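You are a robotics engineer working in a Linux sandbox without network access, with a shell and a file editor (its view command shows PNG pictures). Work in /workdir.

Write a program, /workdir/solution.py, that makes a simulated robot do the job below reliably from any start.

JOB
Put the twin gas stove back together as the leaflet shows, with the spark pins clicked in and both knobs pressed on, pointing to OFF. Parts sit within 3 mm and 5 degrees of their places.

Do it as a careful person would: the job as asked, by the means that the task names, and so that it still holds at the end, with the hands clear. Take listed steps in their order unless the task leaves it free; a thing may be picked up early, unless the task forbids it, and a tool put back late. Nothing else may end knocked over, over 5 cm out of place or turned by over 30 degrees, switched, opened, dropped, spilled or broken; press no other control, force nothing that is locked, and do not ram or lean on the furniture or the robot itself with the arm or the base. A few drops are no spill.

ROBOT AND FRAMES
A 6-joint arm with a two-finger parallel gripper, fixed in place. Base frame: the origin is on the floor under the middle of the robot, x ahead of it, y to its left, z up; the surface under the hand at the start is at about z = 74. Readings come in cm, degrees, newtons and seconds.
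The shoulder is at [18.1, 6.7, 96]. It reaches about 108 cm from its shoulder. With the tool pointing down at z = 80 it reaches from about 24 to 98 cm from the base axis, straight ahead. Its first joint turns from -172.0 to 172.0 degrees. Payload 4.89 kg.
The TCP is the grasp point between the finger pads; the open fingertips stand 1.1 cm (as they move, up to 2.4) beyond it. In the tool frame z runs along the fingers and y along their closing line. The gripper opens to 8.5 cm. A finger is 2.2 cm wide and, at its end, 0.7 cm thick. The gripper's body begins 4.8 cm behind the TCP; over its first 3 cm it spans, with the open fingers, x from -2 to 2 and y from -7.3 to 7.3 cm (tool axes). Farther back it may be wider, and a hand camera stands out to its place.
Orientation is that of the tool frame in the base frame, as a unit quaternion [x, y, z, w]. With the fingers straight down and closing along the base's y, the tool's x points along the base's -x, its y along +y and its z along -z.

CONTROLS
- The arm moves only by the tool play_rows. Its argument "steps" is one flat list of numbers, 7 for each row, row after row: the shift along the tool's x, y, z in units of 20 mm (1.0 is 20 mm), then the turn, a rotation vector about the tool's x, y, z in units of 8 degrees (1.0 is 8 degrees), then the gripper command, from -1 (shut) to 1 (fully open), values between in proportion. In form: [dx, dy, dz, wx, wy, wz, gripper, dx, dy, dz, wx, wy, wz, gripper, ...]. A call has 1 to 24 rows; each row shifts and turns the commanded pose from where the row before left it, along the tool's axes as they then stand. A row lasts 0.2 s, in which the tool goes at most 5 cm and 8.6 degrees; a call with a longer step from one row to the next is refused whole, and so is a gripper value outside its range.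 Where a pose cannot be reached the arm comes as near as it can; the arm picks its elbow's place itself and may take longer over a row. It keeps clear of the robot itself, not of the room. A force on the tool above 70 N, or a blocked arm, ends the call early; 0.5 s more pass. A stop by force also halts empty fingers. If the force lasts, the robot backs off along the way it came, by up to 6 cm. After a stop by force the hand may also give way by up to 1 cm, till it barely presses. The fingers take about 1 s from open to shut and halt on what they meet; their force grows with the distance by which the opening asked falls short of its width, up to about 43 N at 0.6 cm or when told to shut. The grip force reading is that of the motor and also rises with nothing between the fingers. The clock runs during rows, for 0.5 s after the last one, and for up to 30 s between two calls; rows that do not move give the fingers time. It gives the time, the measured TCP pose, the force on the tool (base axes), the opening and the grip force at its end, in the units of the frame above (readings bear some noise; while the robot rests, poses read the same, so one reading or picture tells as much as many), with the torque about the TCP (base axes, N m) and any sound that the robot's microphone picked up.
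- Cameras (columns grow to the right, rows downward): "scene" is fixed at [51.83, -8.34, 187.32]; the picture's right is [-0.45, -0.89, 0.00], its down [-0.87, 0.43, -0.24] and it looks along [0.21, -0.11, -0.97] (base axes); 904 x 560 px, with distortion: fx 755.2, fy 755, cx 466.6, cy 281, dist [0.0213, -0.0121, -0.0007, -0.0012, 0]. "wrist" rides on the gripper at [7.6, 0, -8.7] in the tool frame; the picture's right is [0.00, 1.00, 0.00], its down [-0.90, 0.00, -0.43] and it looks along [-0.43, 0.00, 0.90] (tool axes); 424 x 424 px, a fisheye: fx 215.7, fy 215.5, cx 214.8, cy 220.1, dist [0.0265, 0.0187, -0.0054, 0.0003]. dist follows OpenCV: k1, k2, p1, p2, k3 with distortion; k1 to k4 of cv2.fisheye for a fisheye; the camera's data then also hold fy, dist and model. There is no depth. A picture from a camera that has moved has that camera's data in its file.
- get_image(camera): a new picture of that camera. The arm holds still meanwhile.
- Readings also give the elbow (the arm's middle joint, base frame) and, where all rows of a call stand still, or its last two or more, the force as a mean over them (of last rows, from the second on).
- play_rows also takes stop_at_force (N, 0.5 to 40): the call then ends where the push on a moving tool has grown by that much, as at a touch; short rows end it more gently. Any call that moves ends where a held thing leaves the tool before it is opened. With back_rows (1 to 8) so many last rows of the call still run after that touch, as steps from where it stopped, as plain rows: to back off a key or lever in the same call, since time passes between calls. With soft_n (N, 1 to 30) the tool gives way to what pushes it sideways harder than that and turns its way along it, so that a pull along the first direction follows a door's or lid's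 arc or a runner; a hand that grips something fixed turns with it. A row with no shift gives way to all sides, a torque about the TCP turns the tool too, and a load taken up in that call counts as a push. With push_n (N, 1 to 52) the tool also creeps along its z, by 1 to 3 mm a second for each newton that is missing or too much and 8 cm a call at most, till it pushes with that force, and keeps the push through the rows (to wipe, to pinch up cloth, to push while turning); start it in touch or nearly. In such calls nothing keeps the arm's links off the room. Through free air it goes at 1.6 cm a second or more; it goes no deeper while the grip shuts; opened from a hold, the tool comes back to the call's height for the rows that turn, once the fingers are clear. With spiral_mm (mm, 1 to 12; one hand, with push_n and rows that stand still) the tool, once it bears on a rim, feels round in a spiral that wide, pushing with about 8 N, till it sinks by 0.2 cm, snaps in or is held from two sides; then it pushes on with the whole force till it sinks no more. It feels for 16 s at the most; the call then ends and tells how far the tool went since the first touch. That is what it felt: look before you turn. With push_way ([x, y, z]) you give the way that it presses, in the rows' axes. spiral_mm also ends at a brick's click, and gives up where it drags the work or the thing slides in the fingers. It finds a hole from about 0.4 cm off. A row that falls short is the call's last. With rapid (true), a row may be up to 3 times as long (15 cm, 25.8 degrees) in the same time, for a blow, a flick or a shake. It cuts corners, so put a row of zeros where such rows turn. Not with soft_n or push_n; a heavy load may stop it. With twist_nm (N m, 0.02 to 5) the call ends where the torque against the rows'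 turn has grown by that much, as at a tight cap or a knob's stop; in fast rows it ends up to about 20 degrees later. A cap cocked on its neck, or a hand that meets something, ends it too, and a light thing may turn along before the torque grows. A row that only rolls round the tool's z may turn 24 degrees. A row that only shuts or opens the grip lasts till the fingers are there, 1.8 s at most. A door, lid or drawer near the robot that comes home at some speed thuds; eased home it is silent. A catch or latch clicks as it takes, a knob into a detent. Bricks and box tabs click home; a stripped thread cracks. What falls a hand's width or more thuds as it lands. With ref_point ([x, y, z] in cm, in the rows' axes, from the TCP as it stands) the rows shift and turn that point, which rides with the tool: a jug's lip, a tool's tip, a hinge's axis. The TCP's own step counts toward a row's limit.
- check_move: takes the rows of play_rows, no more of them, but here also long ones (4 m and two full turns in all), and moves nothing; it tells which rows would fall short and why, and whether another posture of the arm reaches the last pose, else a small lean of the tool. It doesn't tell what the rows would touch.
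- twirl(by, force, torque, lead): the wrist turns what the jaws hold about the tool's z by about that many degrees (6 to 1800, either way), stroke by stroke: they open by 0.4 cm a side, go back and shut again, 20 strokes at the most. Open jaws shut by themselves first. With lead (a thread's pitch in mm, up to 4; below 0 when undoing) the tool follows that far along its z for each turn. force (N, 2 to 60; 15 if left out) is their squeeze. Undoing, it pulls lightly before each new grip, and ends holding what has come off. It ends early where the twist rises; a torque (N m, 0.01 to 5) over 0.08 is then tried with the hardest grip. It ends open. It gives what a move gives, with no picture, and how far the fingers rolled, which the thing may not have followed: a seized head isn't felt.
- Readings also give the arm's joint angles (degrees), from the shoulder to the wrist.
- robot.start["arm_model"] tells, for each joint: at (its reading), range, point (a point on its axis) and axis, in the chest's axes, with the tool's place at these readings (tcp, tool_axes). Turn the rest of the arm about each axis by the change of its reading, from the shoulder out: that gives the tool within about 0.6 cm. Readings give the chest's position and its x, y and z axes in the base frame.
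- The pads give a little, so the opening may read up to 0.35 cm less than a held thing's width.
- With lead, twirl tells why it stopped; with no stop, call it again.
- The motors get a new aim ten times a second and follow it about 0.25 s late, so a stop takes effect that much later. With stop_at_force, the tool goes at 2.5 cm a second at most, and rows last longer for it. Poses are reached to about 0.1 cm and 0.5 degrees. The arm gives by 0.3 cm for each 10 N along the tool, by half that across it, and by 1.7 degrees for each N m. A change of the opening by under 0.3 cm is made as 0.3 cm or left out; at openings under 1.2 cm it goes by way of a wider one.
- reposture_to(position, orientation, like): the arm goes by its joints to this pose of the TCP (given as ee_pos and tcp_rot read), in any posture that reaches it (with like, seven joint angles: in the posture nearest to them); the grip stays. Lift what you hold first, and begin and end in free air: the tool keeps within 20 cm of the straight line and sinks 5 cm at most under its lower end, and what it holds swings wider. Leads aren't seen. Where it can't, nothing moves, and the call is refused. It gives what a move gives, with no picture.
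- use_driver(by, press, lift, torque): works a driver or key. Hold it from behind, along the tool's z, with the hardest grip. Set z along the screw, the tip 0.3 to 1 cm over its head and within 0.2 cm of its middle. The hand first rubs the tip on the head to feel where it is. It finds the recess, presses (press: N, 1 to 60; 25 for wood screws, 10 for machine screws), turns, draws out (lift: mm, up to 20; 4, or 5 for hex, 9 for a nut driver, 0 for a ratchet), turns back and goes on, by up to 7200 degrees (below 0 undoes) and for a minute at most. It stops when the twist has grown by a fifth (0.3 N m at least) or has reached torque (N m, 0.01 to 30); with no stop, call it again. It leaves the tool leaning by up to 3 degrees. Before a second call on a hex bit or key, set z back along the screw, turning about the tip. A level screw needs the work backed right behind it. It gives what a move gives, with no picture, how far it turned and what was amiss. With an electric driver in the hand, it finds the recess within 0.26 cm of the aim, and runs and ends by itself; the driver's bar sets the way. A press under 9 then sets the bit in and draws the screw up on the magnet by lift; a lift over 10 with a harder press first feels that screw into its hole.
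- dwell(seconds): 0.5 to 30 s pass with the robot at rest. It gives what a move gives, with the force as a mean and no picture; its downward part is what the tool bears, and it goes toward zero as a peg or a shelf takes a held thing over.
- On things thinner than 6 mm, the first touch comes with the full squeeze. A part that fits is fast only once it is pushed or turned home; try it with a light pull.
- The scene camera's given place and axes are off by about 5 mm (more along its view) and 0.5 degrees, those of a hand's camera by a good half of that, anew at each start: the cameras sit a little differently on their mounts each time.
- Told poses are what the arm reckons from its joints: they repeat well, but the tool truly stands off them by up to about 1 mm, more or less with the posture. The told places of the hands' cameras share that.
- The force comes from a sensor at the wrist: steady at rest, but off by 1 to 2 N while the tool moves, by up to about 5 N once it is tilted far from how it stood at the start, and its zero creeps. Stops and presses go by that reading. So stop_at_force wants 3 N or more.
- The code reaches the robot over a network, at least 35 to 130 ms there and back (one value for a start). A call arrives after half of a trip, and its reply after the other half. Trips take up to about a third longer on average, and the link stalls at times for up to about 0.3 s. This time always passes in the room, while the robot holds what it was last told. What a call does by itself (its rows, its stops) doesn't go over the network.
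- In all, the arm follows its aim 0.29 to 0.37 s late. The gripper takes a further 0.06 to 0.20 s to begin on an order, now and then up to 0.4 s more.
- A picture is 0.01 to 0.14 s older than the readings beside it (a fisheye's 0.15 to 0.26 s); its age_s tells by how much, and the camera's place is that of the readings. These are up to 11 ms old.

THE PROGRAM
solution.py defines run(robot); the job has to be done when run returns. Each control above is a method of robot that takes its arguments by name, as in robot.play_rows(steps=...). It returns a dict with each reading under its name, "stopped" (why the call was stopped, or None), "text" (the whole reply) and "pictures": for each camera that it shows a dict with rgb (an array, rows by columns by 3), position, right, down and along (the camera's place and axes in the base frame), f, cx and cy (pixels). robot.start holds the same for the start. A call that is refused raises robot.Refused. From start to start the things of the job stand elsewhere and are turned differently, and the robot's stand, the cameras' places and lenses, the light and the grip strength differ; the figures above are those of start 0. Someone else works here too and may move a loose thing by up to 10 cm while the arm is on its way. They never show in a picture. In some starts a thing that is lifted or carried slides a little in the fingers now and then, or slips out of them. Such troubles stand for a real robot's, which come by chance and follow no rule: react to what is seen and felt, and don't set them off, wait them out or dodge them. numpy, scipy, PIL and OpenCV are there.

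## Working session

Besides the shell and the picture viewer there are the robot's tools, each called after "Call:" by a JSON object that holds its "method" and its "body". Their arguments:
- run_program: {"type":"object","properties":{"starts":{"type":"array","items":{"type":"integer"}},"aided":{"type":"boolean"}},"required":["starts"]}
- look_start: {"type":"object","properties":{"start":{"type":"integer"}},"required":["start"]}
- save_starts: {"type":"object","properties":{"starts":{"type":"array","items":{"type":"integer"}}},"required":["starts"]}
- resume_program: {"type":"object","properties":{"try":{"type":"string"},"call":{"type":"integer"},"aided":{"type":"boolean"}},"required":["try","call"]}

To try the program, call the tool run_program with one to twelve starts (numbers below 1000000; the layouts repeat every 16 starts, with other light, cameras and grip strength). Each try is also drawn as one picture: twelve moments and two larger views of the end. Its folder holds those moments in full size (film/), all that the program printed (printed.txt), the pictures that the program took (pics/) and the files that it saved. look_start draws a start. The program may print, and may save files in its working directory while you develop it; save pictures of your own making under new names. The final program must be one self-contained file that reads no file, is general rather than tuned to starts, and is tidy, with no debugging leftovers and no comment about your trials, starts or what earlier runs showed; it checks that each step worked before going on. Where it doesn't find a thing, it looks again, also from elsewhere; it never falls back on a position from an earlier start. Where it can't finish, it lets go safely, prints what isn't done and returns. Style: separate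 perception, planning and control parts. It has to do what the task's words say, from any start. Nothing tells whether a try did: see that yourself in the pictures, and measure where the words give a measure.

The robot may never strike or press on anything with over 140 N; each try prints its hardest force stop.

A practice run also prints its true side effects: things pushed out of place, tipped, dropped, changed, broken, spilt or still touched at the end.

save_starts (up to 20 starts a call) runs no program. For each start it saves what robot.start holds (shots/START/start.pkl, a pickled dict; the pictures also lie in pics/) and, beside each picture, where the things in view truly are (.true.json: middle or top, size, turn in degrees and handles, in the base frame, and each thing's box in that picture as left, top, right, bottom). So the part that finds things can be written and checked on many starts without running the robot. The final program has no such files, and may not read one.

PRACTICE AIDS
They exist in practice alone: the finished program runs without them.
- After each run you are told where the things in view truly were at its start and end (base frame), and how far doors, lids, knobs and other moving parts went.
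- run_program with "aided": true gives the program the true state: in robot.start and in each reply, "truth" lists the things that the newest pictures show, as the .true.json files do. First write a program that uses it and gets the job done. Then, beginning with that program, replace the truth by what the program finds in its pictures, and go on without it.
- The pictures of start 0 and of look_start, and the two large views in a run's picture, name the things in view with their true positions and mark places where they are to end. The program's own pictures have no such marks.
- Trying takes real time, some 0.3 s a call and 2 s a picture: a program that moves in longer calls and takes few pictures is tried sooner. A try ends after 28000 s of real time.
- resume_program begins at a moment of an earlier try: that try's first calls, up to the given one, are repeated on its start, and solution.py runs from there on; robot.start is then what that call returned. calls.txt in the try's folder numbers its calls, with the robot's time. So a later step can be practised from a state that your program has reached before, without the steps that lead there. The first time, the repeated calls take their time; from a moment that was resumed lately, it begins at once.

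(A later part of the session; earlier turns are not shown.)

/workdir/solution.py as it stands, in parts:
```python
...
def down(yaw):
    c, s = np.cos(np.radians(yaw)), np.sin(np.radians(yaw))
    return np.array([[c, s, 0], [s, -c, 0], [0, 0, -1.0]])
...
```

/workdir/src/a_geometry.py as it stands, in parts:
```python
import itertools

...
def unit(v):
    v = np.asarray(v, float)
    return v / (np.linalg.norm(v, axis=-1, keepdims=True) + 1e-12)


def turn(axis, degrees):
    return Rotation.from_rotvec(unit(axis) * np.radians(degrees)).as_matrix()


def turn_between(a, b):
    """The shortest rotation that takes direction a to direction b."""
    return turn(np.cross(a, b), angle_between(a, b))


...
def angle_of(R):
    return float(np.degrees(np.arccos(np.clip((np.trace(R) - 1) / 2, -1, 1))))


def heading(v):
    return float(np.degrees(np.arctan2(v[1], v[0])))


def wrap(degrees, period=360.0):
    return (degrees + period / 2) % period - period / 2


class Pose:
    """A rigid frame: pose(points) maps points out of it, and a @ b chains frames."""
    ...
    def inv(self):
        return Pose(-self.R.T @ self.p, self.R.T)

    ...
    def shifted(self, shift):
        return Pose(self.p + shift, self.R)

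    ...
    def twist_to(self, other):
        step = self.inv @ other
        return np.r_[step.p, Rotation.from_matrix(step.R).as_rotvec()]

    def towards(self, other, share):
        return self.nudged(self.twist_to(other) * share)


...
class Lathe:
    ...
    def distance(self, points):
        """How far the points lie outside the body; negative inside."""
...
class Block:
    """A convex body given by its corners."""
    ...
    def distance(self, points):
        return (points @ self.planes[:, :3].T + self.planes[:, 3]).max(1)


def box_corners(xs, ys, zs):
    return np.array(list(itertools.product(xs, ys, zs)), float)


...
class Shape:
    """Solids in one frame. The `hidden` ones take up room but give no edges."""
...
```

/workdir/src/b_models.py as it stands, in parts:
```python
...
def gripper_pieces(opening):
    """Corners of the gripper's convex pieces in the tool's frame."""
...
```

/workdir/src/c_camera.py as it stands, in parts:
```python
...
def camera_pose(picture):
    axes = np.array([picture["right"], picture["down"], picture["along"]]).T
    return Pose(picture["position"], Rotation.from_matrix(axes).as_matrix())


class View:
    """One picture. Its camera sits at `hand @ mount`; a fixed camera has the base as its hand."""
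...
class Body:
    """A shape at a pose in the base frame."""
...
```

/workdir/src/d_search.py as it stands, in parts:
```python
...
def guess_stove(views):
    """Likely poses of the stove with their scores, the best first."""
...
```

```bash
cd /workdir; cat > src/f_plan.py <<'EOF'


# ======================================================================================
# Planning: reach, clearance, looks, routes and grasps
# ======================================================================================

Posture = collections.namedtuple("Posture", "outward swing roll spare balls")


class Kinematics:
    """The arm in the posture that it starts in: elbow up, wrist above the tool."""

    def __init__(self, start):
        model = start["arm_model"]
        chest = Pose(start["chest position"], np.array(start["chest axes"]).T)
        point, axis, tcp = chest(model["point"]), np.array(model["axis"]) @ chest.R.T, chest(model["tcp"])
        self.shoulder = point[0]
        self.upper_arm, self.forearm = (np.linalg.norm(np.cross(point[i] - point[j], axis[1])) for i, j in ((3, 1), (4, 3)))
        self.offset = (point[5] - point[0]) @ axis[1]
        self.wrist_step, self.tool_length = (point[5] - tcp) @ axis[5], (tcp - point[5]) @ axis[6]

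    def posture(self, pose):
        """How the arm stands with the tool at this pose; `balls` (centre, radius) cover wrist and forearm."""
        wrist = pose.p - self.tool_length * pose.axis
        flat = (wrist - self.shoulder)[:2]
        swing = heading(flat) - np.degrees(np.arcsin(min(self.offset / np.linalg.norm(flat), 1)))
        outward, left = turn(Z, swing)[:, :2].T
        back = unit(np.cross(left, pose.axis))
        roll = np.degrees(np.arctan2(np.cross(back, pose.R[:, 0]) @ pose.axis, back @ pose.R[:, 0]))
        knuckle = wrist + self.wrist_step * back
        forearm_end = knuckle - self.offset * left
        span = np.linalg.norm(forearm_end - self.shoulder)
        along = unit(forearm_end - self.shoulder)
        to_elbow = (span ** 2 + self.upper_arm ** 2 - self.forearm ** 2) / (2 * span)
        elbow = self.shoulder + to_elbow * along + np.sqrt(max(self.upper_arm ** 2 - to_elbow ** 2, 0)) * np.cross(along, left)
        balls = [(*wrist, 6), (*knuckle, 6), (*(knuckle + forearm_end) / 2, 5.5)]
        balls += [(*(forearm_end + share * (elbow - forearm_end)), 6.5) for share in (0, 0.2, 0.4, 0.6)]
        return Posture(outward, swing, roll, min(self.upper_arm + self.forearm - span, span - 22), np.array(balls))

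    def reaches(self, pose):
        posture = self.posture(pose)
        return posture.spare > 0.7 and abs(posture.roll) < 165

    def drawn_in(self, pose):
        """The pose, shifted towards the robot as far as the arm's length demands."""
        for _ in range(40):
            posture = self.posture(pose)
            if posture.spare > 0.7:
                break
            pose = pose.shifted(0.5 * posture.outward * (1 if np.linalg.norm(pose.p[:2]) < 60 else -1))
        return pose

    def between(self, start, end, pace):
        """Even steps along the straight line; the tool rolls the way that its joint allows."""
        a, b = self.posture(start), self.posture(end)
        lean = turn_between(start.axis, end.axis)
        expected = (b.roll - a.roll) - (b.swing - a.swing)
        roll = expected + wrap(heading((lean @ start.R).T @ end.R[:, 0]) - expected)
        count = int(np.ceil(max(np.linalg.norm(end.p - start.p) / pace, np.hypot(roll, angle_of(lean)) / 8, 1e-3)))
        return [Pose(start.p + share * (end.p - start.p),
                     Pose().towards(Pose(R=lean), share).R @ start.R @ turn(Z, share * roll))
                for share in np.arange(1, count + 1) / count]


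@functools.lru_cache(None)
def hand_balls(opening):
    """Points on the gripper and balls round its body and camera, as rows of (centre, radius)."""
    points = np.vstack([np.vstack([piece, Block(piece, 0.45 if piece[:, 2].max() > 0 else 1.2).edges[:, :3]])
                        for piece in gripper_pieces(opening)])
    return np.vstack([np.c_[points, np.zeros(len(points))],
                      [(0, 0, -11.5, 4.5), (0, 0, -17, 4.5), (8.2, 0, -10.2, 2.6), (5, 0, -13, 2.6)]])


def gaps(balls, obstacles, enough=3.0):
    """The least distance from the balls to each obstacle, told up to `enough`."""
    result = []
    for obstacle in obstacles:
        near = balls[np.linalg.norm(balls[:, :3] - obstacle.centre, axis=1) < obstacle.shape.radius + balls[:, 3] + enough]
        gap = (obstacle.shape.distance(obstacle.pose.inv(near[:, :3])) - near[:, 3]).min() if len(near) else enough
        result.append(min(gap, enough))
    return np.array(result)


class Planner:
    def __init__(self, joints, mount):
        self.joints, self.mount = joints, mount

    def balls(self, pose, opening, load=None):
        """What the arm takes up at this pose; a load is a body given in the tool's frame."""
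        hand = hand_balls(round(opening, 1))
        balls = [np.c_[pose(hand[:, :3]), hand[:, 3]], self.joints.posture(pose).balls]
        if load is not None:
            points = (pose @ load.pose)(load.shape.points[::3])
            balls.append(np.c_[points, np.zeros(len(points))])
        return np.vstack(balls)

    def look(self, target, distance, obstacles, side=0.0, pitch=0.0):
        """A pose that shows the target ahead of the open fingers.

        The camera stands `side` degrees round from the robot's side of the tool. `pitch` leans the
        tool's tip towards the camera's side. Far targets are seen with the tool leaning outwards.
        """
        outward = self.joints.posture(Pose(target, turn(Y, 180))).outward
        upright = turn(Z, heading(outward) + side) @ turn(Y, 180 + pitch)
        sight = turn(Y, -8) @ Z
        for extra, lean in itertools.product((0, 3, 6, 10, 15), range(0, 65, 5)):
            R = turn(np.cross(outward, Z), lean) @ upright
            pose = Pose(target - R @ ((distance + extra) * sight + self.mount.p), R)
            if self.joints.reaches(pose) and gaps(self.balls(pose, FULL_OPENING), obstacles).min() > 2:
                return pose
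        return None

    def route(self, start, goal, opening, obstacles, load=None):
        """Waypoints to the goal: up, across above whatever is in the way, and down."""
        for level in np.arange(min(start.p[2], goal.p[2]), 125, 1.0):
            corners = [self.joints.drawn_in(pose.shifted(max(level - pose.p[2], 0) * Z)) for pose in (start, goal)]
            way = [corners[0]] + self.joints.between(*corners, 1.5)
            if all(gaps(self.balls(pose, opening, load), obstacles).min() > 1.4 for pose in way):
                break
        return corners + [goal]
EOF
sed -i 's/^import itertools/import collections\nimport functools\nimport itertools/' src/a_geometry.py
cat > src/g_control.py <<'EOF'


# ======================================================================================
# Control
# ======================================================================================


class Arm:
    """The arm and its gripper. `aim` is the pose last commanded and `pose` the one last read."""

    def __init__(self, robot):
        self.robot, self.joints = robot, Kinematics(robot.start)
        self._read(robot.start)
        self.aim, self.asked_opening, self.sounds = self.pose, min(self.opening, FULL_OPENING), ""
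        self.mount = self.pose.inv @ camera_pose(robot.start["pictures"]["wrist"])
        self.told_mount = self.mount.R

    def _read(self, reply):
        self.pose = Pose(reply["ee_pos"], Rotation.from_quat(reply["tcp_rot"]).as_matrix())
        self.opening, self.stopped = reply["opening"], reply["stopped"]
        self.force = np.array(reply.get("mean force", reply["contact_force"]))

    def view_of(self, camera, picture):
        if camera != "wrist":
            return View(picture, Pose(), camera_pose(picture))
        return View(picture, Pose(self.pose.p, camera_pose(picture).R @ self.told_mount.T), self.mount, self.opening)

    def look(self, camera="wrist"):
        return self.view_of(camera, self.robot.get_image(camera=camera)["pictures"][camera])

    def _play(self, poses, **options):
        """Command one pose a row. Tells whether all rows ran."""
        for first in range(0, len(poses), 24):
            steps = []
            for pose in poses[first:first + 24]:
                twist = self.aim.twist_to(pose)
                steps += [*twist[:3] / 2, *np.degrees(twist[3:]) / 8, 2 * self.asked_opening / FULL_OPENING - 1]
                self.aim = pose
            reply = self.robot.play_rows(steps=[float(value) for value in steps], **options)
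            self._read(reply)
            self.sounds += str(reply.get("heard", ""))
            if self.stopped:
                self.aim = self.pose
                return False
        return True

    def move(self, *poses, pace=4.0):
        """Go through the poses in free air and come to rest. Tells whether the tool got there."""
        for _ in range(2):
            rows = []
            for start, end in zip((self.aim,) + poses, poses):
                rows += self.joints.between(start, end, pace)
            if not self._play(rows + [poses[-1]] * 2):
                return False
            self.aim, poses = self.pose, poses[-1:]
            if np.linalg.norm(self.pose.p - poses[0].p) < 0.25 and angle_of(self.pose.R.T @ poses[0].R) < 1:
                return True
        return False

    def feel_to(self, pose, newtons, pace=0.25):
        """Go towards the pose until something is met. Tells whether it was."""
        start, way = self.aim.p, unit(pose.p - self.aim.p)
        if self._play(self.joints.between(self.aim, pose, pace) + [pose], stop_at_force=newtons):
            return False
        self.aim = Pose(start + way * ((self.pose.p - start) @ way), pose.R)
        return True

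    def set_opening(self, opening):
        self.asked_opening = min(opening, FULL_OPENING)
        self._play([self.aim])
EOF
cat > dev/s1.py <<'EOF'
import pickle
def run(robot):
    arm=Arm(robot); plan=Planner(arm.joints,arm.mount); shots=[]
    def snap(tag):
        d=robot.get_image(camera='wrist'); shots.append(dict(tag=tag,pic=d['pictures']['wrist'],p=arm.pose.p,R=arm.pose.R,opening=arm.opening,truth=d.get('truth')))
        return arm.view_of('wrist',d['pictures']['wrist'])
    V=[arm.view_of(c,p) for c,p in robot.start['pictures'].items()]
    S=guess_stove(V)[0][1]
    def obstacles(S): return [Body(STOVE_BULK,S),Body(LEAFLET_ROOM,S),Body(Shape([Block(box_corners((-50,50),(-25,20),(-1,7)),5)]),S)]
    def look(t,d,side=0,pitch=0):
        P=plan.look(S(t),d,obstacles(S),side,pitch)
        if P is None: print('none',t,d,side,pitch); return
        ok=arm.move(*plan.route(arm.aim,P,8.5,obstacles(S)))
        print(t,d,side,pitch,ok,arm.stopped,'tilt',round(180-P.tilt),'z',P.p[2].round(1),(arm.pose.p-P.p).round(2))
        return snap(str((t,d,side,pitch)))
    v=look((0,-4,PLATE),32); g=guess_stove([v]); print([(round(s,2),p.p.round(1),round(heading(p.R[:,0]))) for s,p in g]); S=g[0][1]
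    for a in [((0,0,PLATE),21,90,0),((0,0,PLATE),21,150,0),((0,0,PLATE),21,-90,0),((-7,0,PLATE),19,-60,-30),((7,0,PLATE),19,0,-35),((7,0,PLATE),19,60,-30),((0,-4,PLATE),20,0,22),
              ((34,2,0),25,0,0),((33,-16,0),23,0,0),((16,-17,0),22,0,0),((0,-17,0),22,0,0),((-16,-17,0),22,0,0),((-33,-16,0),23,0,0),((-34,2,0),25,0,0)]: look(*a)
    pickle.dump(shots,open('shots.pkl','wb'))
EOF
cat src/*.py dev/s1.py > solution.py; python -c "import solution"
```

```text
(no output)
```

Call:
{"method": "run_program", "body": {"starts": [16,17], "aided": true}}

```text
start 16: the program ran to its end; ended at 59 s after 31 calls; force stops 0; side effects: none; picture: runs/011_start16/film.png
truly, at the start (base frame, cm): drip dish middle [101.5, 10.0, 75.7], turned -141.0 degrees; large burner cup middle [92.3, -5.3, 76.5], turned -135.0 degrees; large flame ring middle [87.2, 4.0, 75.9], turned 149.0 degrees; large burner top middle [80.4, -2.9, 75.9], turned -54.0 degrees; pan support middle [113.2, -9.0, 78.2], turned 97.0 degrees; drip dish middle [44.5, -46.9, 75.7], turned -37.0 degrees; small burner cup middle [58.7, -41.0, 76.5], turned -135.0 degrees; small flame ring middle [51.0, -30.2, 75.9], turned 71.0 degrees; small burner top middle [66.3, -13.9, 75.9], turned 46.0 degrees; pan support middle [59.5, -56.0, 78.2], turned -135.0 degrees; spark pin middle [71.9, -16.5, 77.0], turned -135.0 degrees; stove knob middle [72.6, -9.0, 76.2], turned 100.0 degrees; spark pin middle [68.8, -19.6, 77.0], turned -135.0 degrees; stove knob middle [65.2, -22.5, 76.2], turned 42.0 degrees
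truly, at the end (base frame, cm): drip dish middle [101.5, 10.0, 75.7], turned -141.0 degrees; large burner cup middle [92.3, -5.3, 76.5], turned -135.0 degrees; large flame ring middle [87.2, 4.0, 75.9], turned 149.0 degrees; large burner top middle [80.4, -2.9, 75.9], turned -54.0 degrees; pan support middle [113.2, -9.0, 78.2], turned 97.0 degrees; drip dish middle [44.5, -46.9, 75.7], turned -37.0 degrees; small burner cup middle [58.7, -41.0, 76.5], turned -135.0 degrees; small flame ring middle [51.0, -30.2, 75.9], turned 71.0 degrees; small burner top middle [66.3, -13.9, 75.9], turned 46.0 degrees; pan support middle [59.5, -56.0, 78.2], turned -135.0 degrees; spark pin middle [71.9, -16.5, 77.0], turned -135.0 degrees; spark pin middle [68.8, -19.6, 77.0], turned -135.0 degrees; stove knob middle [65.2, -22.5, 76.2], turned 42.0 degrees; twin stove middle [82.0, -30.4, 78.7], turned -135.0 degrees; gas stove board middle [78.1, -25.8, 75.2], turned -135.0 degrees
(0, -4, 5.8) 32 0 0 True None tilt 0 z 104.0 [ 0.    0.02 -0.01]
[(np.float64(0.24), array([ 83. , -29. ,  75.1]), -135), (np.float64(0.21), array([ 82. , -30. ,  75.1]), 45), (np.float64(0.17), array([ 78. , -34. ,  75.1]), 45), (np.float64(0.15), array([ 74. , -19. ,  75.1]), 42)]
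(0, 0, 5.8) 21 90 0 True None tilt 0 z 93.1 [-0.01 -0.04 -0.07]
(0, 0, 5.8) 21 150 0 True None tilt 0 z 93.1 [-0.06  0.01  0.04]
(0, 0, 5.8) 21 -90 0 True None tilt 0 z 93.1 [0.04 0.01 0.07]
(-7, 0, 5.8) 19 -60 -30 True None tilt 30 z 92.3 [ 0.03 -0.03  0.02]
(7, 0, 5.8) 19 0 -35 True None tilt 35 z 92.2 [-0.01 -0.05  0.01]
(7, 0, 5.8) 19 60 -30 True None tilt 30 z 92.3 [ 0.02 -0.01 -0.06]
(0, -4, 5.8) 20 0 22 True None tilt 7 z 91.4 [-0.03  0.12  0.07]
(34, 2, 0) 25 0 0 True None tilt 0 z 91.2 [-0.06  0.01 -0.09]
(33, -16, 0) 23 0 0 True None tilt 0 z 89.2 [0.03 0.03 0.03]
(16, -17, 0) 22 0 0 True None tilt 0 z 88.3 [0.02 0.05 0.  ]
(0, -17, 0) 22 0 0 True None tilt 0 z 88.3 [-0.09  0.04 -0.06]
(-16, -17, 0) 22 0 0 True None tilt 0 z 88.3 [-0.05  0.06  0.03]
(-33, -16, 0) 23 0 0 True None tilt 10 z 89.8 [-0.05 -0.01 -0.01]
(-34, 2, 0) 25 0 0 True None tilt 25 z 91.5 [ 0.01 -0.03 -0.02]

start 17: the program ran to its end; ended at 60 s after 31 calls; force stops 0; side effects: none; picture: runs/011_start17/film.png
truly, at the start (base frame, cm): drip dish middle [86.6, 3.2, 75.7], turned -135.0 degrees; large burner cup middle [81.7, -8.8, 76.5], turned -135.0 degrees; large flame ring middle [75.3, -3.9, 75.9], turned -135.0 degrees; large burner top middle [68.3, -8.9, 75.9], turned 78.0 degrees; pan support middle [105.7, -12.7, 78.0], turned -138.0 degrees; drip dish middle [35.0, -48.4, 75.7], turned -135.0 degrees; small burner cup middle [48.1, -44.5, 76.5], turned -135.0 degrees; small flame ring middle [50.7, -26.4, 75.9], turned -45.0 degrees; small burner top middle [46.1, -34.1, 75.9], turned -69.0 degrees; pan support middle [48.9, -59.5, 78.2], turned -135.0 degrees; spark pin middle [61.3, -20.0, 77.0], turned -135.0 degrees; stove knob middle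 [61.7, -13.9, 76.2], turned 117.0 degrees; spark pin middle [58.2, -23.1, 77.0], turned -135.0 degrees; stove knob middle [56.9, -19.2, 76.2], turned -49.0 degrees
truly, at the end (base frame, cm): drip dish middle [86.6, 3.2, 75.7], turned -135.0 degrees; large burner cup middle [81.7, -8.8, 76.5], turned -135.0 degrees; large flame ring middle [75.3, -3.9, 75.9], turned -135.0 degrees; large burner top middle [68.3, -8.9, 75.9], turned 78.0 degrees; pan support middle [105.7, -12.7, 78.0], turned -138.0 degrees; drip dish middle [35.0, -48.4, 75.7], turned -135.0 degrees; small burner cup middle [48.1, -44.5, 76.5], turned -135.0 degrees; small flame ring middle [50.7, -26.4, 75.9], turned -45.0 degrees; small burner top middle [46.1, -34.1, 75.9], turned -69.0 degrees; pan support middle [48.9, -59.5, 78.2], turned -135.0 degrees; spark pin middle [61.3, -20.0, 77.0], turned -135.0 degrees; stove knob middle [61.7, -13.9, 76.2], turned 117.0 degrees; spark pin middle [58.2, -23.1, 77.0], turned -135.0 degrees; stove knob middle [56.9, -19.2, 76.2], turned -49.0 degrees; twin stove middle [71.4, -33.9, 78.7], turned -135.0 degrees; gas stove board middle [67.5, -29.3, 75.2], turned -135.0 degrees
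(0, -4, 5.8) 32 0 0 True None tilt 0 z 104.0 [-0.03 -0.06 -0.07]
[(np.float64(0.34), array([ 72. , -34. ,  75.1]), -135), (np.float64(0.21), array([ 64. , -25. ,  75.1]), 45), (np.float64(0.21), array([ 72. , -34. ,  75.1]), 45), (np.float64(0.15), array([ 74. , -29. ,  75.1]), 30)]
(0, 0, 5.8) 21 90 0 True None tilt 0 z 93.1 [0.06 0.03 0.06]
(0, 0, 5.8) 21 150 0 True None tilt 0 z 93.1 [-0.02 -0.03 -0.03]
(0, 0, 5.8) 21 -90 0 True None tilt 0 z 93.1 [-0.03 -0.06 -0.03]
(-7, 0, 5.8) 19 -60 -30 True None tilt 30 z 92.2 [ 0.02  0.08 -0.01]
(7, 0, 5.8) 19 0 -35 True None tilt 35 z 92.1 [-0.03  0.01  0.02]
(7, 0, 5.8) 19 60 -30 True None tilt 30 z 92.2 [-0.01 -0.03  0.  ]
(0, -4, 5.8) 20 0 22 True None tilt 22 z 89.5 [-0.01  0.01 -0.07]
(34, 2, 0) 25 0 0 True None tilt 0 z 91.2 [-0.05  0.02 -0.03]
(33, -16, 0) 23 0 0 True None tilt 0 z 89.2 [-0.01 -0.03 -0.05]
(16, -17, 0) 22 0 0 True None tilt 0 z 88.3 [ 0.    0.04 -0.01]
(0, -17, 0) 22 0 0 True None tilt 0 z 88.3 [ 0.02 -0.01 -0.  ]
(-16, -17, 0) 22 0 0 True None tilt 0 z 88.3 [-0.14  0.1   0.02]
(-33, -16, 0) 23 0 0 True None tilt 0 z 89.2 [ 0.05 -0.02 -0.02]
(-34, 2, 0) 25 0 0 True None tilt 10 z 91.7 [-0.03  0.04  0.07]
```

```bash
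cd /workdir; sed -i "s/^        print(t,d,side,pitch,ok/        if not ok: print(t,d,side,pitch,ok/; s/print(\[(round(s,2),p.p.round(1),round(heading(p.R\[:,0\]))) for s,p in g\]); S=g\[0\]\[1\]/print([(float(round(s,2)),round(heading(p.R[:,0]))) for s,p in g[:2]]); S=guess_stove(V+[v])[0][1]/" dev/s1.py; cat src/*.py dev/s1.py > solution.py; python -c "import solution"
```

```text
(no output)
```

Call:
{"method": "run_program", "body": {"starts": [19,20,21,22,23,25,26,27,28,29,30,31], "aided": true}}

```text
start 19: the program ran to its end; ended at 65 s after 31 calls; force stops 0; side effects: none; picture: runs/012_start19/film.png
truly, at the start (base frame, cm): drip dish middle [87.9, 24.1, 75.6], turned -141.0 degrees; large burner cup middle [81.7, 5.3, 76.5], turned -135.0 degrees; large flame ring middle [71.2, 11.5, 75.9], turned -175.0 degrees; large burner top middle [61.6, 4.0, 75.6], turned 158.0 degrees; pan support middle [100.1, 0.5, 78.2], turned -1.0 degrees; drip dish middle [30.3, -34.1, 75.7], turned -19.0 degrees; small burner cup middle [48.1, -30.4, 76.5], turned -135.0 degrees; small flame ring middle [51.7, -8.1, 75.9], turned -32.0 degrees; small burner top middle [45.3, -15.0, 75.9], turned -27.0 degrees; pan support middle [48.9, -45.4, 78.2], turned -135.0 degrees; spark pin middle [61.3, -5.9, 77.0], turned -135.0 degrees; stove knob middle [70.1, 2.2, 76.2], turned -45.0 degrees; spark pin middle [58.2, -9.0, 77.0], turned -135.0 degrees; stove knob middle [44.8, -24.8, 76.2], turned 44.0 degrees
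truly, at the end (base frame, cm): drip dish middle [87.9, 24.1, 75.6], turned -141.0 degrees; large burner cup middle [81.7, 5.3, 76.5], turned -135.0 degrees; large flame ring middle [71.2, 11.5, 75.9], turned -175.0 degrees; pan support middle [100.1, 0.5, 78.2], turned -1.0 degrees; drip dish middle [30.3, -34.1, 75.7], turned -19.0 degrees; small burner cup middle [48.1, -30.4, 76.5], turned -135.0 degrees; small flame ring middle [51.7, -8.1, 75.9], turned -32.0 degrees; small burner top middle [45.3, -15.0, 75.9], turned -27.0 degrees; pan support middle [48.9, -45.4, 78.2], turned -135.0 degrees; spark pin middle [61.3, -5.9, 77.0], turned -135.0 degrees; spark pin middle [58.2, -9.0, 77.0], turned -135.0 degrees; stove knob middle [44.8, -24.8, 76.2], turned 44.0 degrees; twin stove middle [71.4, -19.8, 78.7], turned -135.0 degrees; gas stove board middle [67.5, -15.2, 75.2], turned -135.0 degrees
[(0.3, -135), (0.19, 45)]

start 20: the program ran to its end; ended at 65 s after 31 calls; force stops 0; side effects: none; picture: runs/012_start20/film.png
truly, at the start (base frame, cm): drip dish middle [87.0, 14.9, 75.6], turned -57.0 degrees; large burner cup middle [78.1, -5.3, 76.5], turned -135.0 degrees; large flame ring middle [72.8, 1.3, 75.9], turned 142.0 degrees; large burner top middle [48.0, -17.9, 75.9], turned 40.0 degrees; pan support middle [102.0, -2.2, 78.1], turned -70.0 degrees; drip dish middle [29.4, -46.0, 75.7], turned -70.0 degrees; small burner cup middle [44.5, -41.0, 76.5], turned -135.0 degrees; small flame ring middle [36.6, -30.9, 75.9], turned -164.0 degrees; small burner top middle [45.6, -31.9, 75.9], turned -179.0 degrees; pan support middle [45.4, -56.0, 78.2], turned -135.0 degrees; spark pin middle [57.8, -16.5,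 77.0], turned -135.0 degrees; stove knob middle [61.9, -4.3, 76.2], turned -114.0 degrees; spark pin middle [54.7, -19.6, 77.0], turned -135.0 degrees; stove knob middle [69.9, -7.5, 76.2], turned -81.0 degrees; gas stove board middle [64.0, -25.8, 75.2], turned -135.0 degrees; twin stove middle [67.9, -30.4, 78.7], turned -135.0 degrees
truly, at the end (base frame, cm): drip dish middle [87.0, 14.9, 75.6], turned -57.0 degrees; large burner cup middle [78.1, -5.3, 76.5], turned -135.0 degrees; large flame ring middle [72.8, 1.3, 75.9], turned 142.0 degrees; large burner top middle [48.0, -17.9, 75.9], turned 40.0 degrees; pan support middle [102.0, -2.2, 78.1], turned -70.0 degrees; drip dish middle [29.4, -46.0, 75.7], turned -70.0 degrees; small burner cup middle [44.5, -41.0, 76.5], turned -135.0 degrees; small flame ring middle [36.6, -30.9, 75.9], turned -164.0 degrees; small burner top middle [45.6, -31.9, 75.9], turned -179.0 degrees; pan support middle [45.4, -56.0, 78.2], turned -135.0 degrees; stove knob middle [61.9, -4.3, 76.2], turned -114.0 degrees; stove knob middle [69.9, -7.5, 76.2], turned -81.0 degrees; twin stove middle [67.9, -30.4, 78.7], turned -135.0 degrees; gas stove board middle [64.0, -25.8, 75.2], turned -135.0 degrees
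[(0.3, -135), (0.2, 45)]

start 21: the program ran to its end; ended at 64 s after 31 calls; force stops 0; side effects: none; picture: runs/012_start21/film.png
truly, at the start (base frame, cm): drip dish middle [96.5, 22.0, 75.7], turned 69.0 degrees; large burner cup middle [88.7, 5.3, 76.5], turned -135.0 degrees; large flame ring middle [82.4, 10.2, 75.9], turned -135.0 degrees; large burner top middle [78.1, 3.2, 75.9], turned -135.0 degrees; pan support middle [113.3, 4.5, 77.9], turned 178.0 degrees; drip dish middle [41.4, -37.6, 75.7], turned -43.0 degrees; small burner cup middle [55.1, -30.4, 76.5], turned -135.0 degrees; small flame ring middle [46.9, -20.1, 75.9], turned -9.0 degrees; small burner top middle [60.9, -3.8, 75.5], turned 31.0 degrees; pan support middle [56.0, -45.4, 78.2], turned -135.0 degrees; stove knob middle [72.6, 8.0, 75.9], turned 74.0 degrees; stove knob middle [68.3, 3.7, 75.9], turned -82.0 degrees
truly, at the end (base frame, cm): drip dish middle [96.5, 22.0, 75.7], turned 69.0 degrees; large burner cup middle [88.7, 5.3, 76.5], turned -135.0 degrees; large flame ring middle [82.4, 10.2, 75.9], turned -135.0 degrees; large burner top middle [78.1, 3.2, 75.9], turned -135.0 degrees; pan support middle [113.3, 4.5, 77.9], turned 178.0 degrees; drip dish middle [41.4, -37.6, 75.7], turned -43.0 degrees; small burner cup middle [55.1, -30.4, 76.5], turned -135.0 degrees; small flame ring middle [46.9, -20.1, 75.9], turned -9.0 degrees; small burner top middle [60.9, -3.8, 75.5], turned 31.0 degrees; pan support middle [56.0, -45.4, 78.2], turned -135.0 degrees; stove knob middle [72.6, 8.0, 75.9], turned 74.0 degrees; stove knob middle [68.3, 3.7, 75.9], turned -82.0 degrees; twin stove middle [78.5, -19.8, 78.7], turned -135.0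 degrees; gas stove board middle [74.6, -15.2, 75.2], turned -135.0 degrees
[(0.25, -135), (0.18, 45)]

start 22: the program ran to its end; ended at 63 s after 31 calls; force stops 0; side effects: none; picture: runs/012_start22/film.png
truly, at the start (base frame, cm): drip dish middle [91.3, 28.0, 75.6], turned 124.0 degrees; large burner cup middle [85.2, 8.8, 76.5], turned -135.0 degrees; large flame ring middle [78.6, 18.4, 75.9], turned 139.0 degrees; large burner top middle [73.0, 10.9, 75.9], turned 70.0 degrees; pan support middle [110.1, 7.4, 77.9], turned 83.0 degrees; drip dish middle [38.5, -30.8, 75.7], turned -135.0 degrees; small burner cup middle [51.6, -26.9, 76.5], turned -135.0 degrees; small flame ring middle [51.1, -19.3, 75.9], turned 136.0 degrees; small burner top middle [49.2, -10.9, 75.9], turned 78.0 degrees; pan support middle [50.3, -43.0, 78.2], turned 51.0 degrees; stove knob middle [63.8, 2.7, 76.2], turned -29.0 degrees; stove knob middle [58.9, -0.8, 76.2], turned 144.0 degrees; twin stove middle [74.9, -16.3, 78.7], turned -135.0 degrees; gas stove board middle [71.1, -11.7, 75.2], turned -135.0 degrees
truly, at the end (base frame, cm): drip dish middle [91.3, 28.0, 75.6], turned 124.0 degrees; large burner cup middle [85.2, 8.8, 76.5], turned -135.0 degrees; large flame ring middle [78.6, 18.4, 75.9], turned 139.0 degrees; large burner top middle [73.0, 10.9, 75.9], turned 70.0 degrees; pan support middle [110.1, 7.4, 77.9], turned 83.0 degrees; drip dish middle [38.5, -30.8, 75.7], turned -135.0 degrees; small burner cup middle [51.6, -26.9, 76.5], turned -135.0 degrees; small burner top middle [49.2, -10.9, 75.9], turned 78.0 degrees; pan support middle [50.3, -43.0, 78.2], turned 51.0 degrees; stove knob middle [63.8, 2.7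, 76.2], turned -29.0 degrees; stove knob middle [58.9, -0.8, 76.2], turned 144.0 degrees; twin stove middle [74.9, -16.3, 78.7], turned -135.0 degrees; gas stove board middle [71.1, -11.7, 75.2], turned -135.0 degrees
[(0.28, -135), (0.21, 45)]

start 23: the program ran to its end; ended at 63 s after 31 calls; force stops 0; side effects: none; picture: runs/012_start23/film.png
truly, at the start (base frame, cm): drip dish middle [89.1, 24.8, 75.6], turned -143.0 degrees; large burner cup middle [85.8, 2.9, 76.5], turned 158.0 degrees; large flame ring middle [76.4, 11.7, 75.9], turned -14.0 degrees; large burner top middle [69.9, 4.5, 75.9], turned 147.0 degrees; pan support middle [102.7, 7.3, 78.2], turned 31.0 degrees; drip dish middle [35.0, -34.3, 75.7], turned -135.0 degrees; small burner cup middle [48.1, -30.4, 76.5], turned -135.0 degrees; small flame ring middle [65.4, -2.6, 75.9], turned -96.0 degrees; small burner top middle [49.1, -18.7, 75.9], turned -135.0 degrees; pan support middle [48.9, -45.4, 78.2], turned -135.0 degrees; spark pin middle [61.3, -5.9, 77.0], turned -135.0 degrees; stove knob middle [46.4, -10.9, 75.8], turned -94.0 degrees; spark pin middle [58.2, -9.0, 77.0], turned -135.0 degrees; stove knob middle [52.7, -14.6, 76.2], turned 40.0 degrees; twin stove middle [71.4, -19.8, 78.7], turned -135.0 degrees; gas stove board middle [67.5, -15.2, 75.2], turned -135.0 degrees
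truly, at the end (base frame, cm): drip dish middle [89.1, 24.8, 75.6], turned -143.0 degrees; large burner cup middle [85.8, 2.9, 76.5], turned 158.0 degrees; large flame ring middle [76.4, 11.7, 75.9], turned -14.0 degrees; large burner top middle [69.9, 4.5, 75.9], turned 147.0 degrees; pan support middle [102.7, 7.3, 78.2], turned 31.0 degrees; drip dish middle [35.0, -34.3, 75.7], turned -135.0 degrees; small burner cup middle [48.1, -30.4, 76.5], turned -135.0 degrees; small flame ring middle [65.4, -2.6, 75.9], turned -96.0 degrees; small burner top middle [49.1, -18.7, 75.9], turned -135.0 degrees; pan support middle [48.9, -45.4, 78.2], turned -135.0 degrees; spark pin middle [61.3, -5.9, 77.0], turned -135.0 degrees; stove knob middle [46.4, -10.9, 75.8], turned -94.0 degrees; spark pin middle [58.2, -9.0, 77.0], turned -135.0 degrees; stove knob middle [52.7, -14.6, 76.2], turned 40.0 degrees; twin stove middle [71.4, -19.8, 78.7], turned -135.0 degrees; gas stove board middle [67.5, -15.2, 75.2], turned -135.0 degrees
[(0.31, -135), (0.21, 45)]

start 25: the program ran to its end; ended at 64 s after 31 calls; force stops 0; side effects: none; picture: runs/012_start25/film.png
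truly, at the start (base frame, cm): drip dish middle [92.2, 6.5, 75.7], turned -37.0 degrees; large burner cup middle [85.2, -5.3, 76.5], turned -135.0 degrees; large flame ring middle [78.8, -0.4, 75.9], turned -135.0 degrees; large burner top middle [71.1, -3.3, 75.9], turned 153.0 degrees; pan support middle [103.5, -10.3, 78.2], turned -81.0 degrees; drip dish middle [35.4, -43.3, 75.7], turned 52.0 degrees; small burner cup middle [51.6, -41.0, 76.5], turned -135.0 degrees; small flame ring middle [48.6, -22.8, 75.5], turned -157.0 degrees; small burner top middle [61.3, -10.3, 75.4], turned 56.0 degrees; pan support middle [49.6, -57.7, 78.2], turned -32.0 degrees; spark pin middle [64.8, -16.5, 77.0], turned -135.0 degrees; stove knob middle [69.4, -12.6, 76.2], turned -135.0 degrees; spark pin middle [61.7, -19.6, 77.0], turned -135.0 degrees; stove knob middle [56.7, -15.1, 75.9], turned 143.0 degrees
truly, at the end (base frame, cm): drip dish middle [92.2, 6.5, 75.7], turned -37.0 degrees; large burner cup middle [85.2, -5.3, 76.5], turned -135.0 degrees; large flame ring middle [78.8, -0.4, 75.9], turned -135.0 degrees; large burner top middle [71.1, -3.3, 75.9], turned 153.0 degrees; pan support middle [103.5, -10.3, 78.2], turned -81.0 degrees; drip dish middle [35.4, -43.3, 75.7], turned 52.0 degrees; small burner cup middle [51.6, -41.0, 76.5], turned -135.0 degrees; small flame ring middle [48.6, -22.8, 75.5], turned -157.0 degrees; small burner top middle [61.3, -10.3, 75.4], turned 56.0 degrees; pan support middle [49.6, -57.7, 78.2], turned -32.0 degrees; spark pin middle [64.8, -16.5, 77.0], turned -135.0 degrees; stove knob middle [69.4, -12.6, 76.2], turned -135.0 degrees; spark pin middle [61.7, -19.6, 77.0], turned -135.0 degrees; stove knob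 middle [56.7, -15.1, 75.9], turned 143.0 degrees; twin stove middle [75.0, -30.4, 78.7], turned -135.0 degrees; gas stove board middle [71.1, -25.8, 75.2], turned -135.0 degrees
[(0.33, -135), (0.21, 45)]

start 26: the program ran to its end; ended at 62 s after 31 calls; force stops 0; side effects: none; picture: runs/012_start26/film.png
truly, at the start (base frame, cm): drip dish middle [77.5, 21.3, 75.6], turned 172.0 degrees; large burner cup middle [74.0, 3.7, 76.5], turned -37.0 degrees; large flame ring middle [69.0, 10.9, 75.9], turned -138.0 degrees; large burner top middle [60.5, -0.4, 75.9], turned -135.0 degrees; pan support middle [93.5, -0.5, 78.1], turned -105.0 degrees; drip dish middle [19.8, -37.5, 75.7], turned 168.0 degrees; small burner cup middle [37.5, -33.9, 76.5], turned -135.0 degrees; small flame ring middle [29.6, -22.7, 75.9], turned -89.0 degrees; small burner top middle [34.9, -26.8, 75.9], turned -42.0 degrees; pan support middle [38.3, -48.9, 78.2], turned -135.0 degrees; spark pin middle [50.7, -9.4, 77.0], turned -135.0 degrees; stove knob middle [75.8, -4.0, 76.2], turned 122.0 degrees; spark pin middle [47.6, -12.5, 77.0], turned -135.0 degrees; stove knob middle [45.1, -6.8, 76.2], turned 8.0 degrees; twin stove middle [60.8, -23.3, 78.7], turned -135.0 degrees; gas stove board middle [56.9, -18.7, 75.2], turned -135.0 degrees
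truly, at the end (base frame, cm): drip dish middle [77.5, 21.3, 75.6], turned 172.0 degrees; large burner cup middle [74.0, 3.7, 76.5], turned -37.0 degrees; large flame ring middle [69.0, 10.9, 75.9], turned -138.0 degrees; large burner top middle [60.5, -0.4, 75.9], turned -135.0 degrees; pan support middle [93.5, -0.5, 78.1], turned -105.0 degrees; drip dish middle [19.8, -37.5, 75.7], turned 168.0 degrees; small burner cup middle [37.5, -33.9, 76.5], turned -135.0 degrees; small flame ring middle [29.6, -22.7, 75.9], turned -89.0 degrees; small burner top middle [34.9, -26.8, 75.9], turned -42.0 degrees; pan support middle [38.3, -48.9, 78.2], turned -135.0 degrees; spark pin middle [50.7, -9.4, 77.0], turned -135.0 degrees; stove knob middle [75.8, -4.0, 76.2], turned 122.0 degrees; spark pin middle [47.6, -12.5, 77.0], turned -135.0 degrees; stove knob middle [45.1, -6.8, 76.2], turned 8.0 degrees; twin stove middle [60.8, -23.3, 78.7], turned -135.0 degrees; gas stove board middle [56.9, -18.7, 75.2], turned -135.0 degrees
[(0.28, -135), (0.2, 45)]

start 27: the program ran to its end; ended at 67 s after 31 calls; force stops 0; side effects: none; picture: runs/012_start27/film.png
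truly, at the start (base frame, cm): drip dish middle [81.6, -0.9, 75.7], turned -47.0 degrees; large burner cup middle [78.1, -12.4, 76.5], turned -135.0 degrees; large flame ring middle [71.8, -7.4, 75.9], turned -135.0 degrees; large burner top middle [62.0, -9.6, 75.5], turned -116.0 degrees; pan support middle [97.4, -18.7, 78.2], turned 163.0 degrees; drip dish middle [30.5, -53.6, 75.7], turned -149.0 degrees; small burner cup middle [44.5, -48.1, 76.5], turned -135.0 degrees; small flame ring middle [33.7, -37.8, 75.5], turned -89.0 degrees; small burner top middle [43.6, -35.4, 75.9], turned -168.0 degrees; pan support middle [45.4, -63.1, 78.2], turned -135.0 degrees; spark pin middle [57.8, -23.6, 77.0], turned -135.0 degrees; stove knob middle [56.2, -17.5, 76.2], turned 110.0 degrees; spark pin middle [54.7, -26.7, 77.0], turned -135.0 degrees; stove knob middle [50.3, -24.3, 76.2], turned -95.0 degrees
truly, at the end (base frame, cm): drip dish middle [81.6, -0.9, 75.7], turned -47.0 degrees; large burner cup middle [78.1, -12.4, 76.5], turned -135.0 degrees; large flame ring middle [71.8, -7.4, 75.9], turned -135.0 degrees; large burner top middle [62.0, -9.6, 75.5], turned -116.0 degrees; pan support middle [97.4, -18.7, 78.2], turned 163.0 degrees; drip dish middle [30.5, -53.6, 75.7], turned -149.0 degrees; small burner cup middle [44.5, -48.1, 76.5], turned -135.0 degrees; small flame ring middle [33.7, -37.8, 75.5], turned -89.0 degrees; small burner top middle [43.6, -35.4, 75.9], turned -168.0 degrees; pan support middle [45.4, -63.1, 78.2], turned -135.0 degrees; spark pin middle [54.7, -26.7, 77.0], turned -135.0 degrees; stove knob middle [50.3, -24.3, 76.2], turned -95.0 degrees; twin stove middle [67.9, -37.5, 78.7], turned -135.0 degrees;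 gas stove board middle [64.0, -32.9, 75.2], turned -135.0 degrees
[(0.33, -135), (0.22, 45)]

start 28: the program ran to its end; ended at 62 s after 31 calls; force stops 0; side effects: none; picture: runs/012_start28/film.png
truly, at the start (base frame, cm): drip dish middle [89.1, 14.3, 75.7], turned 51.0 degrees; large burner cup middle [80.5, 0.0, 76.5], turned -50.0 degrees; large flame ring middle [71.8, 6.7, 75.9], turned -135.0 degrees; large burner top middle [67.5, -0.4, 75.9], turned -135.0 degrees; pan support middle [101.8, -0.6, 78.0], turned 143.0 degrees; drip dish middle [31.5, -37.8, 75.7], turned -135.0 degrees; small burner cup middle [44.5, -33.9, 76.5], turned -135.0 degrees; small flame ring middle [33.9, -25.1, 75.9], turned -75.0 degrees; small burner top middle [53.4, -3.6, 75.3], turned 29.0 degrees; pan support middle [45.4, -48.9, 78.2], turned -135.0 degrees; spark pin middle [57.8, -9.4, 77.0], turned -135.0 degrees; stove knob middle [85.7, -5.9, 76.2], turned -104.0 degrees; spark pin middle [54.7, -12.5, 77.0], turned -135.0 degrees; stove knob middle [45.0, -12.1, 75.8], turned -146.0 degrees; twin stove middle [67.9, -23.3, 78.7], turned -135.0 degrees; gas stove board middle [64.0, -18.7, 75.2], turned -135.0 degrees
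truly, at the end (base frame, cm): drip dish middle [89.1, 14.3, 75.7], turned 51.0 degrees; large burner cup middle [80.5, 0.0, 76.5], turned -50.0 degrees; large flame ring middle [71.8, 6.7, 75.9], turned -135.0 degrees; large burner top middle [67.5, -0.4, 75.9], turned -135.0 degrees; pan support middle [101.8, -0.6, 78.0], turned 143.0 degrees; drip dish middle [31.5, -37.8, 75.7], turned -135.0 degrees; small burner cup middle [44.5, -33.9, 76.5], turned -135.0 degrees; small flame ring middle [33.9, -25.1, 75.9], turned -75.0 degrees; small burner top middle [53.4, -3.6, 75.3], turned 29.0 degrees; pan support middle [45.4, -48.9, 78.2], turned -135.0 degrees; spark pin middle [57.8, -9.4, 77.0], turned -135.0 degrees; stove knob middle [85.7, -5.9, 76.2], turned -104.0 degrees; spark pin middle [54.7, -12.5, 77.0], turned -135.0 degrees; twin stove middle [67.9, -23.3, 78.7], turned -135.0 degrees; gas stove board middle [64.0, -18.7, 75.2], turned -135.0 degrees
[(0.32, -135), (0.2, 45)]

start 29: the program ran to its end; ended at 63 s after 31 calls; force stops 0; side effects: none; picture: runs/012_start29/film.png
truly, at the start (base frame, cm): drip dish middle [84.4, 18.7, 75.7], turned -57.0 degrees; large burner cup middle [78.1, 1.8, 76.5], turned -135.0 degrees; large flame ring middle [70.4, 8.1, 75.9], turned -59.0 degrees; large burner top middle [67.5, -0.4, 75.9], turned -135.0 degrees; pan support middle [98.1, -1.2, 78.2], turned 11.0 degrees; drip dish middle [29.8, -39.7, 75.7], turned 30.0 degrees; small burner cup middle [44.5, -34.0, 76.5], turned -135.0 degrees; small flame ring middle [42.4, -25.2, 75.9], turned 54.0 degrees; small burner top middle [50.5, -7.4, 75.6], turned 148.0 degrees; pan support middle [45.4, -48.9, 78.2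], turned -135.0 degrees; spark pin middle [57.8, -9.4, 77.0], turned -135.0 degrees; stove knob middle [54.1, -3.1, 75.8], turned -54.0 degrees; spark pin middle [54.7, -12.5, 77.0], turned -135.0 degrees; stove knob middle [45.8, -13.2, 76.2], turned 163.0 degrees
truly, at the end (base frame, cm): drip dish middle [84.4, 18.7, 75.7], turned -57.0 degrees; large burner cup middle [78.1, 1.8, 76.5], turned -135.0 degrees; large flame ring middle [70.4, 8.1, 75.9], turned -59.0 degrees; large burner top middle [67.5, -0.4, 75.9], turned -135.0 degrees; pan support middle [98.1, -1.2, 78.2], turned 11.0 degrees; drip dish middle [29.8, -39.7, 75.7], turned 30.0 degrees; small burner cup middle [44.5, -34.0, 76.5], turned -135.0 degrees; small flame ring middle [42.4, -25.2, 75.9], turned 54.0 degrees; pan support middle [45.4, -48.9, 78.2], turned -135.0 degrees; stove knob middle [45.8, -13.2, 76.2], turned 163.0 degrees; twin stove middle [67.9, -23.3, 78.7], turned -135.0 degrees; gas stove board middle [64.0, -18.8, 75.2], turned -135.0 degrees
[(0.31, -135), (0.2, 45)]

start 30: the program ran to its end; ended at 62 s after 31 calls; force stops 0; side effects: none; picture: runs/012_start30/film.png
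truly, at the start (base frame, cm): drip dish middle [76.9, 14.8, 75.7], turned 53.0 degrees; large burner cup middle [71.1, 1.8, 76.5], turned -135.0 degrees; large flame ring middle [64.7, 6.7, 75.9], turned -135.0 degrees; large burner top middle [60.5, -0.4, 75.9], turned -135.0 degrees; pan support middle [94.1, 3.0, 78.1], turned 115.0 degrees; drip dish middle [24.4, -37.8, 75.7], turned -135.0 degrees; small burner cup middle [34.0, -18.7, 76.5], turned -139.0 degrees; small flame ring middle [34.9, -28.1, 75.9], turned 76.0 degrees; small burner top middle [39.5, -12.7, 75.9], turned 162.0 degrees; pan support middle [38.3, -48.9, 78.2], turned -135.0 degrees; spark pin middle [50.7, -9.4, 77.0], turned -135.0 degrees; stove knob middle [50.4, -3.2, 76.2], turned 51.0 degrees; spark pin middle [47.6, -12.5, 77.0], turned -135.0 degrees; stove knob middle [42.4, -19.0, 76.2], turned 174.0 degrees
truly, at the end (base frame, cm): drip dish middle [76.9, 14.8, 75.7], turned 53.0 degrees; large burner cup middle [71.1, 1.8, 76.5], turned -135.0 degrees; large flame ring middle [64.7, 6.7, 75.9], turned -135.0 degrees; large burner top middle [60.5, -0.4, 75.9], turned -135.0 degrees; pan support middle [94.1, 3.0, 78.1], turned 115.0 degrees; drip dish middle [24.4, -37.8, 75.7], turned -135.0 degrees; small flame ring middle [34.9, -28.1, 75.9], turned 76.0 degrees; pan support middle [38.3, -48.9, 78.2], turned -135.0 degrees; stove knob middle [50.4, -3.2, 76.2], turned 51.0 degrees; twin stove middle [60.8, -23.3, 78.7], turned -135.0 degrees; gas stove board middle [56.9, -18.7, 75.2], turned -135.0 degrees
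[(0.27, -135), (0.19, 45)]

start 31: the program ran to its end; ended at 62 s after 31 calls; force stops 0; side effects: none; picture: runs/012_start31/film.png
truly, at the start (base frame, cm): drip dish middle [86.1, 12.1, 75.7], turned -72.0 degrees; large burner cup middle [81.7, -1.8, 76.5], turned -135.0 degrees; large flame ring middle [75.3, 3.2, 75.9], turned -135.0 degrees; large burner top middle [67.7, -0.2, 75.9], turned 107.0 degrees; pan support middle [104.7, -7.8, 78.2], turned -138.0 degrees; drip dish middle [32.2, -41.6, 75.7], turned 61.0 degrees; small burner cup middle [48.1, -37.5, 76.5], turned -135.0 degrees; small flame ring middle [45.0, -31.2, 75.9], turned 85.0 degrees; small burner top middle [47.4, -19.0, 75.9], turned 109.0 degrees; pan support middle [48.9, -52.5, 78.2], turned -135.0 degrees; spark pin middle [61.3, -12.9, 77.0], turned -135.0 degrees; stove knob middle [57.9, -6.4, 75.8], turned 164.0 degrees; spark pin middle [58.2, -16.1, 77.0], turned -135.0 degrees; stove knob middle [54.3, -20.6, 76.2], turned -135.0 degrees
truly, at the end (base frame, cm): drip dish middle [86.1, 12.1, 75.7], turned -72.0 degrees; large burner cup middle [81.7, -1.8, 76.5], turned -135.0 degrees; large flame ring middle [75.3, 3.2, 75.9], turned -135.0 degrees; large burner top middle [67.7, -0.2, 75.9], turned 107.0 degrees; pan support middle [104.7, -7.8, 78.2], turned -138.0 degrees; drip dish middle [32.2, -41.6, 75.7], turned 61.0 degrees; small burner cup middle [48.1, -37.5, 76.5], turned -135.0 degrees; small flame ring middle [45.0, -31.2, 75.9], turned 85.0 degrees; small burner top middle [47.4, -19.0, 75.9], turned 109.0 degrees; pan support middle [48.9, -52.5, 78.2], turned -135.0 degrees; spark pin middle [58.2, -16.1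, 77.0], turned -135.0 degrees; stove knob middle [54.3, -20.6, 76.2], turned -135.0 degrees; twin stove middle [71.4, -26.9, 78.7], turned -135.0 degrees; gas stove board middle [67.5, -22.3, 75.2], turned -135.0 degrees
[(0.28, -135), (0.2, 45)]
```

```bash
cd /workdir; ls runs; du -sh runs; df -h . | tail -1
```

```text
002_start5
003_start0
004_start0
005_start0
006_start10
007_start0
008_start8
009_start8
010_start8
011_start16
011_start17
012_start19
012_start20
012_start21
012_start22
012_start23
012_start25
012_start26
012_start27
012_start28
012_start29
012_start30
012_start31
445M	runs
/dev/vda        252G  1.9G   80G   3% /
```

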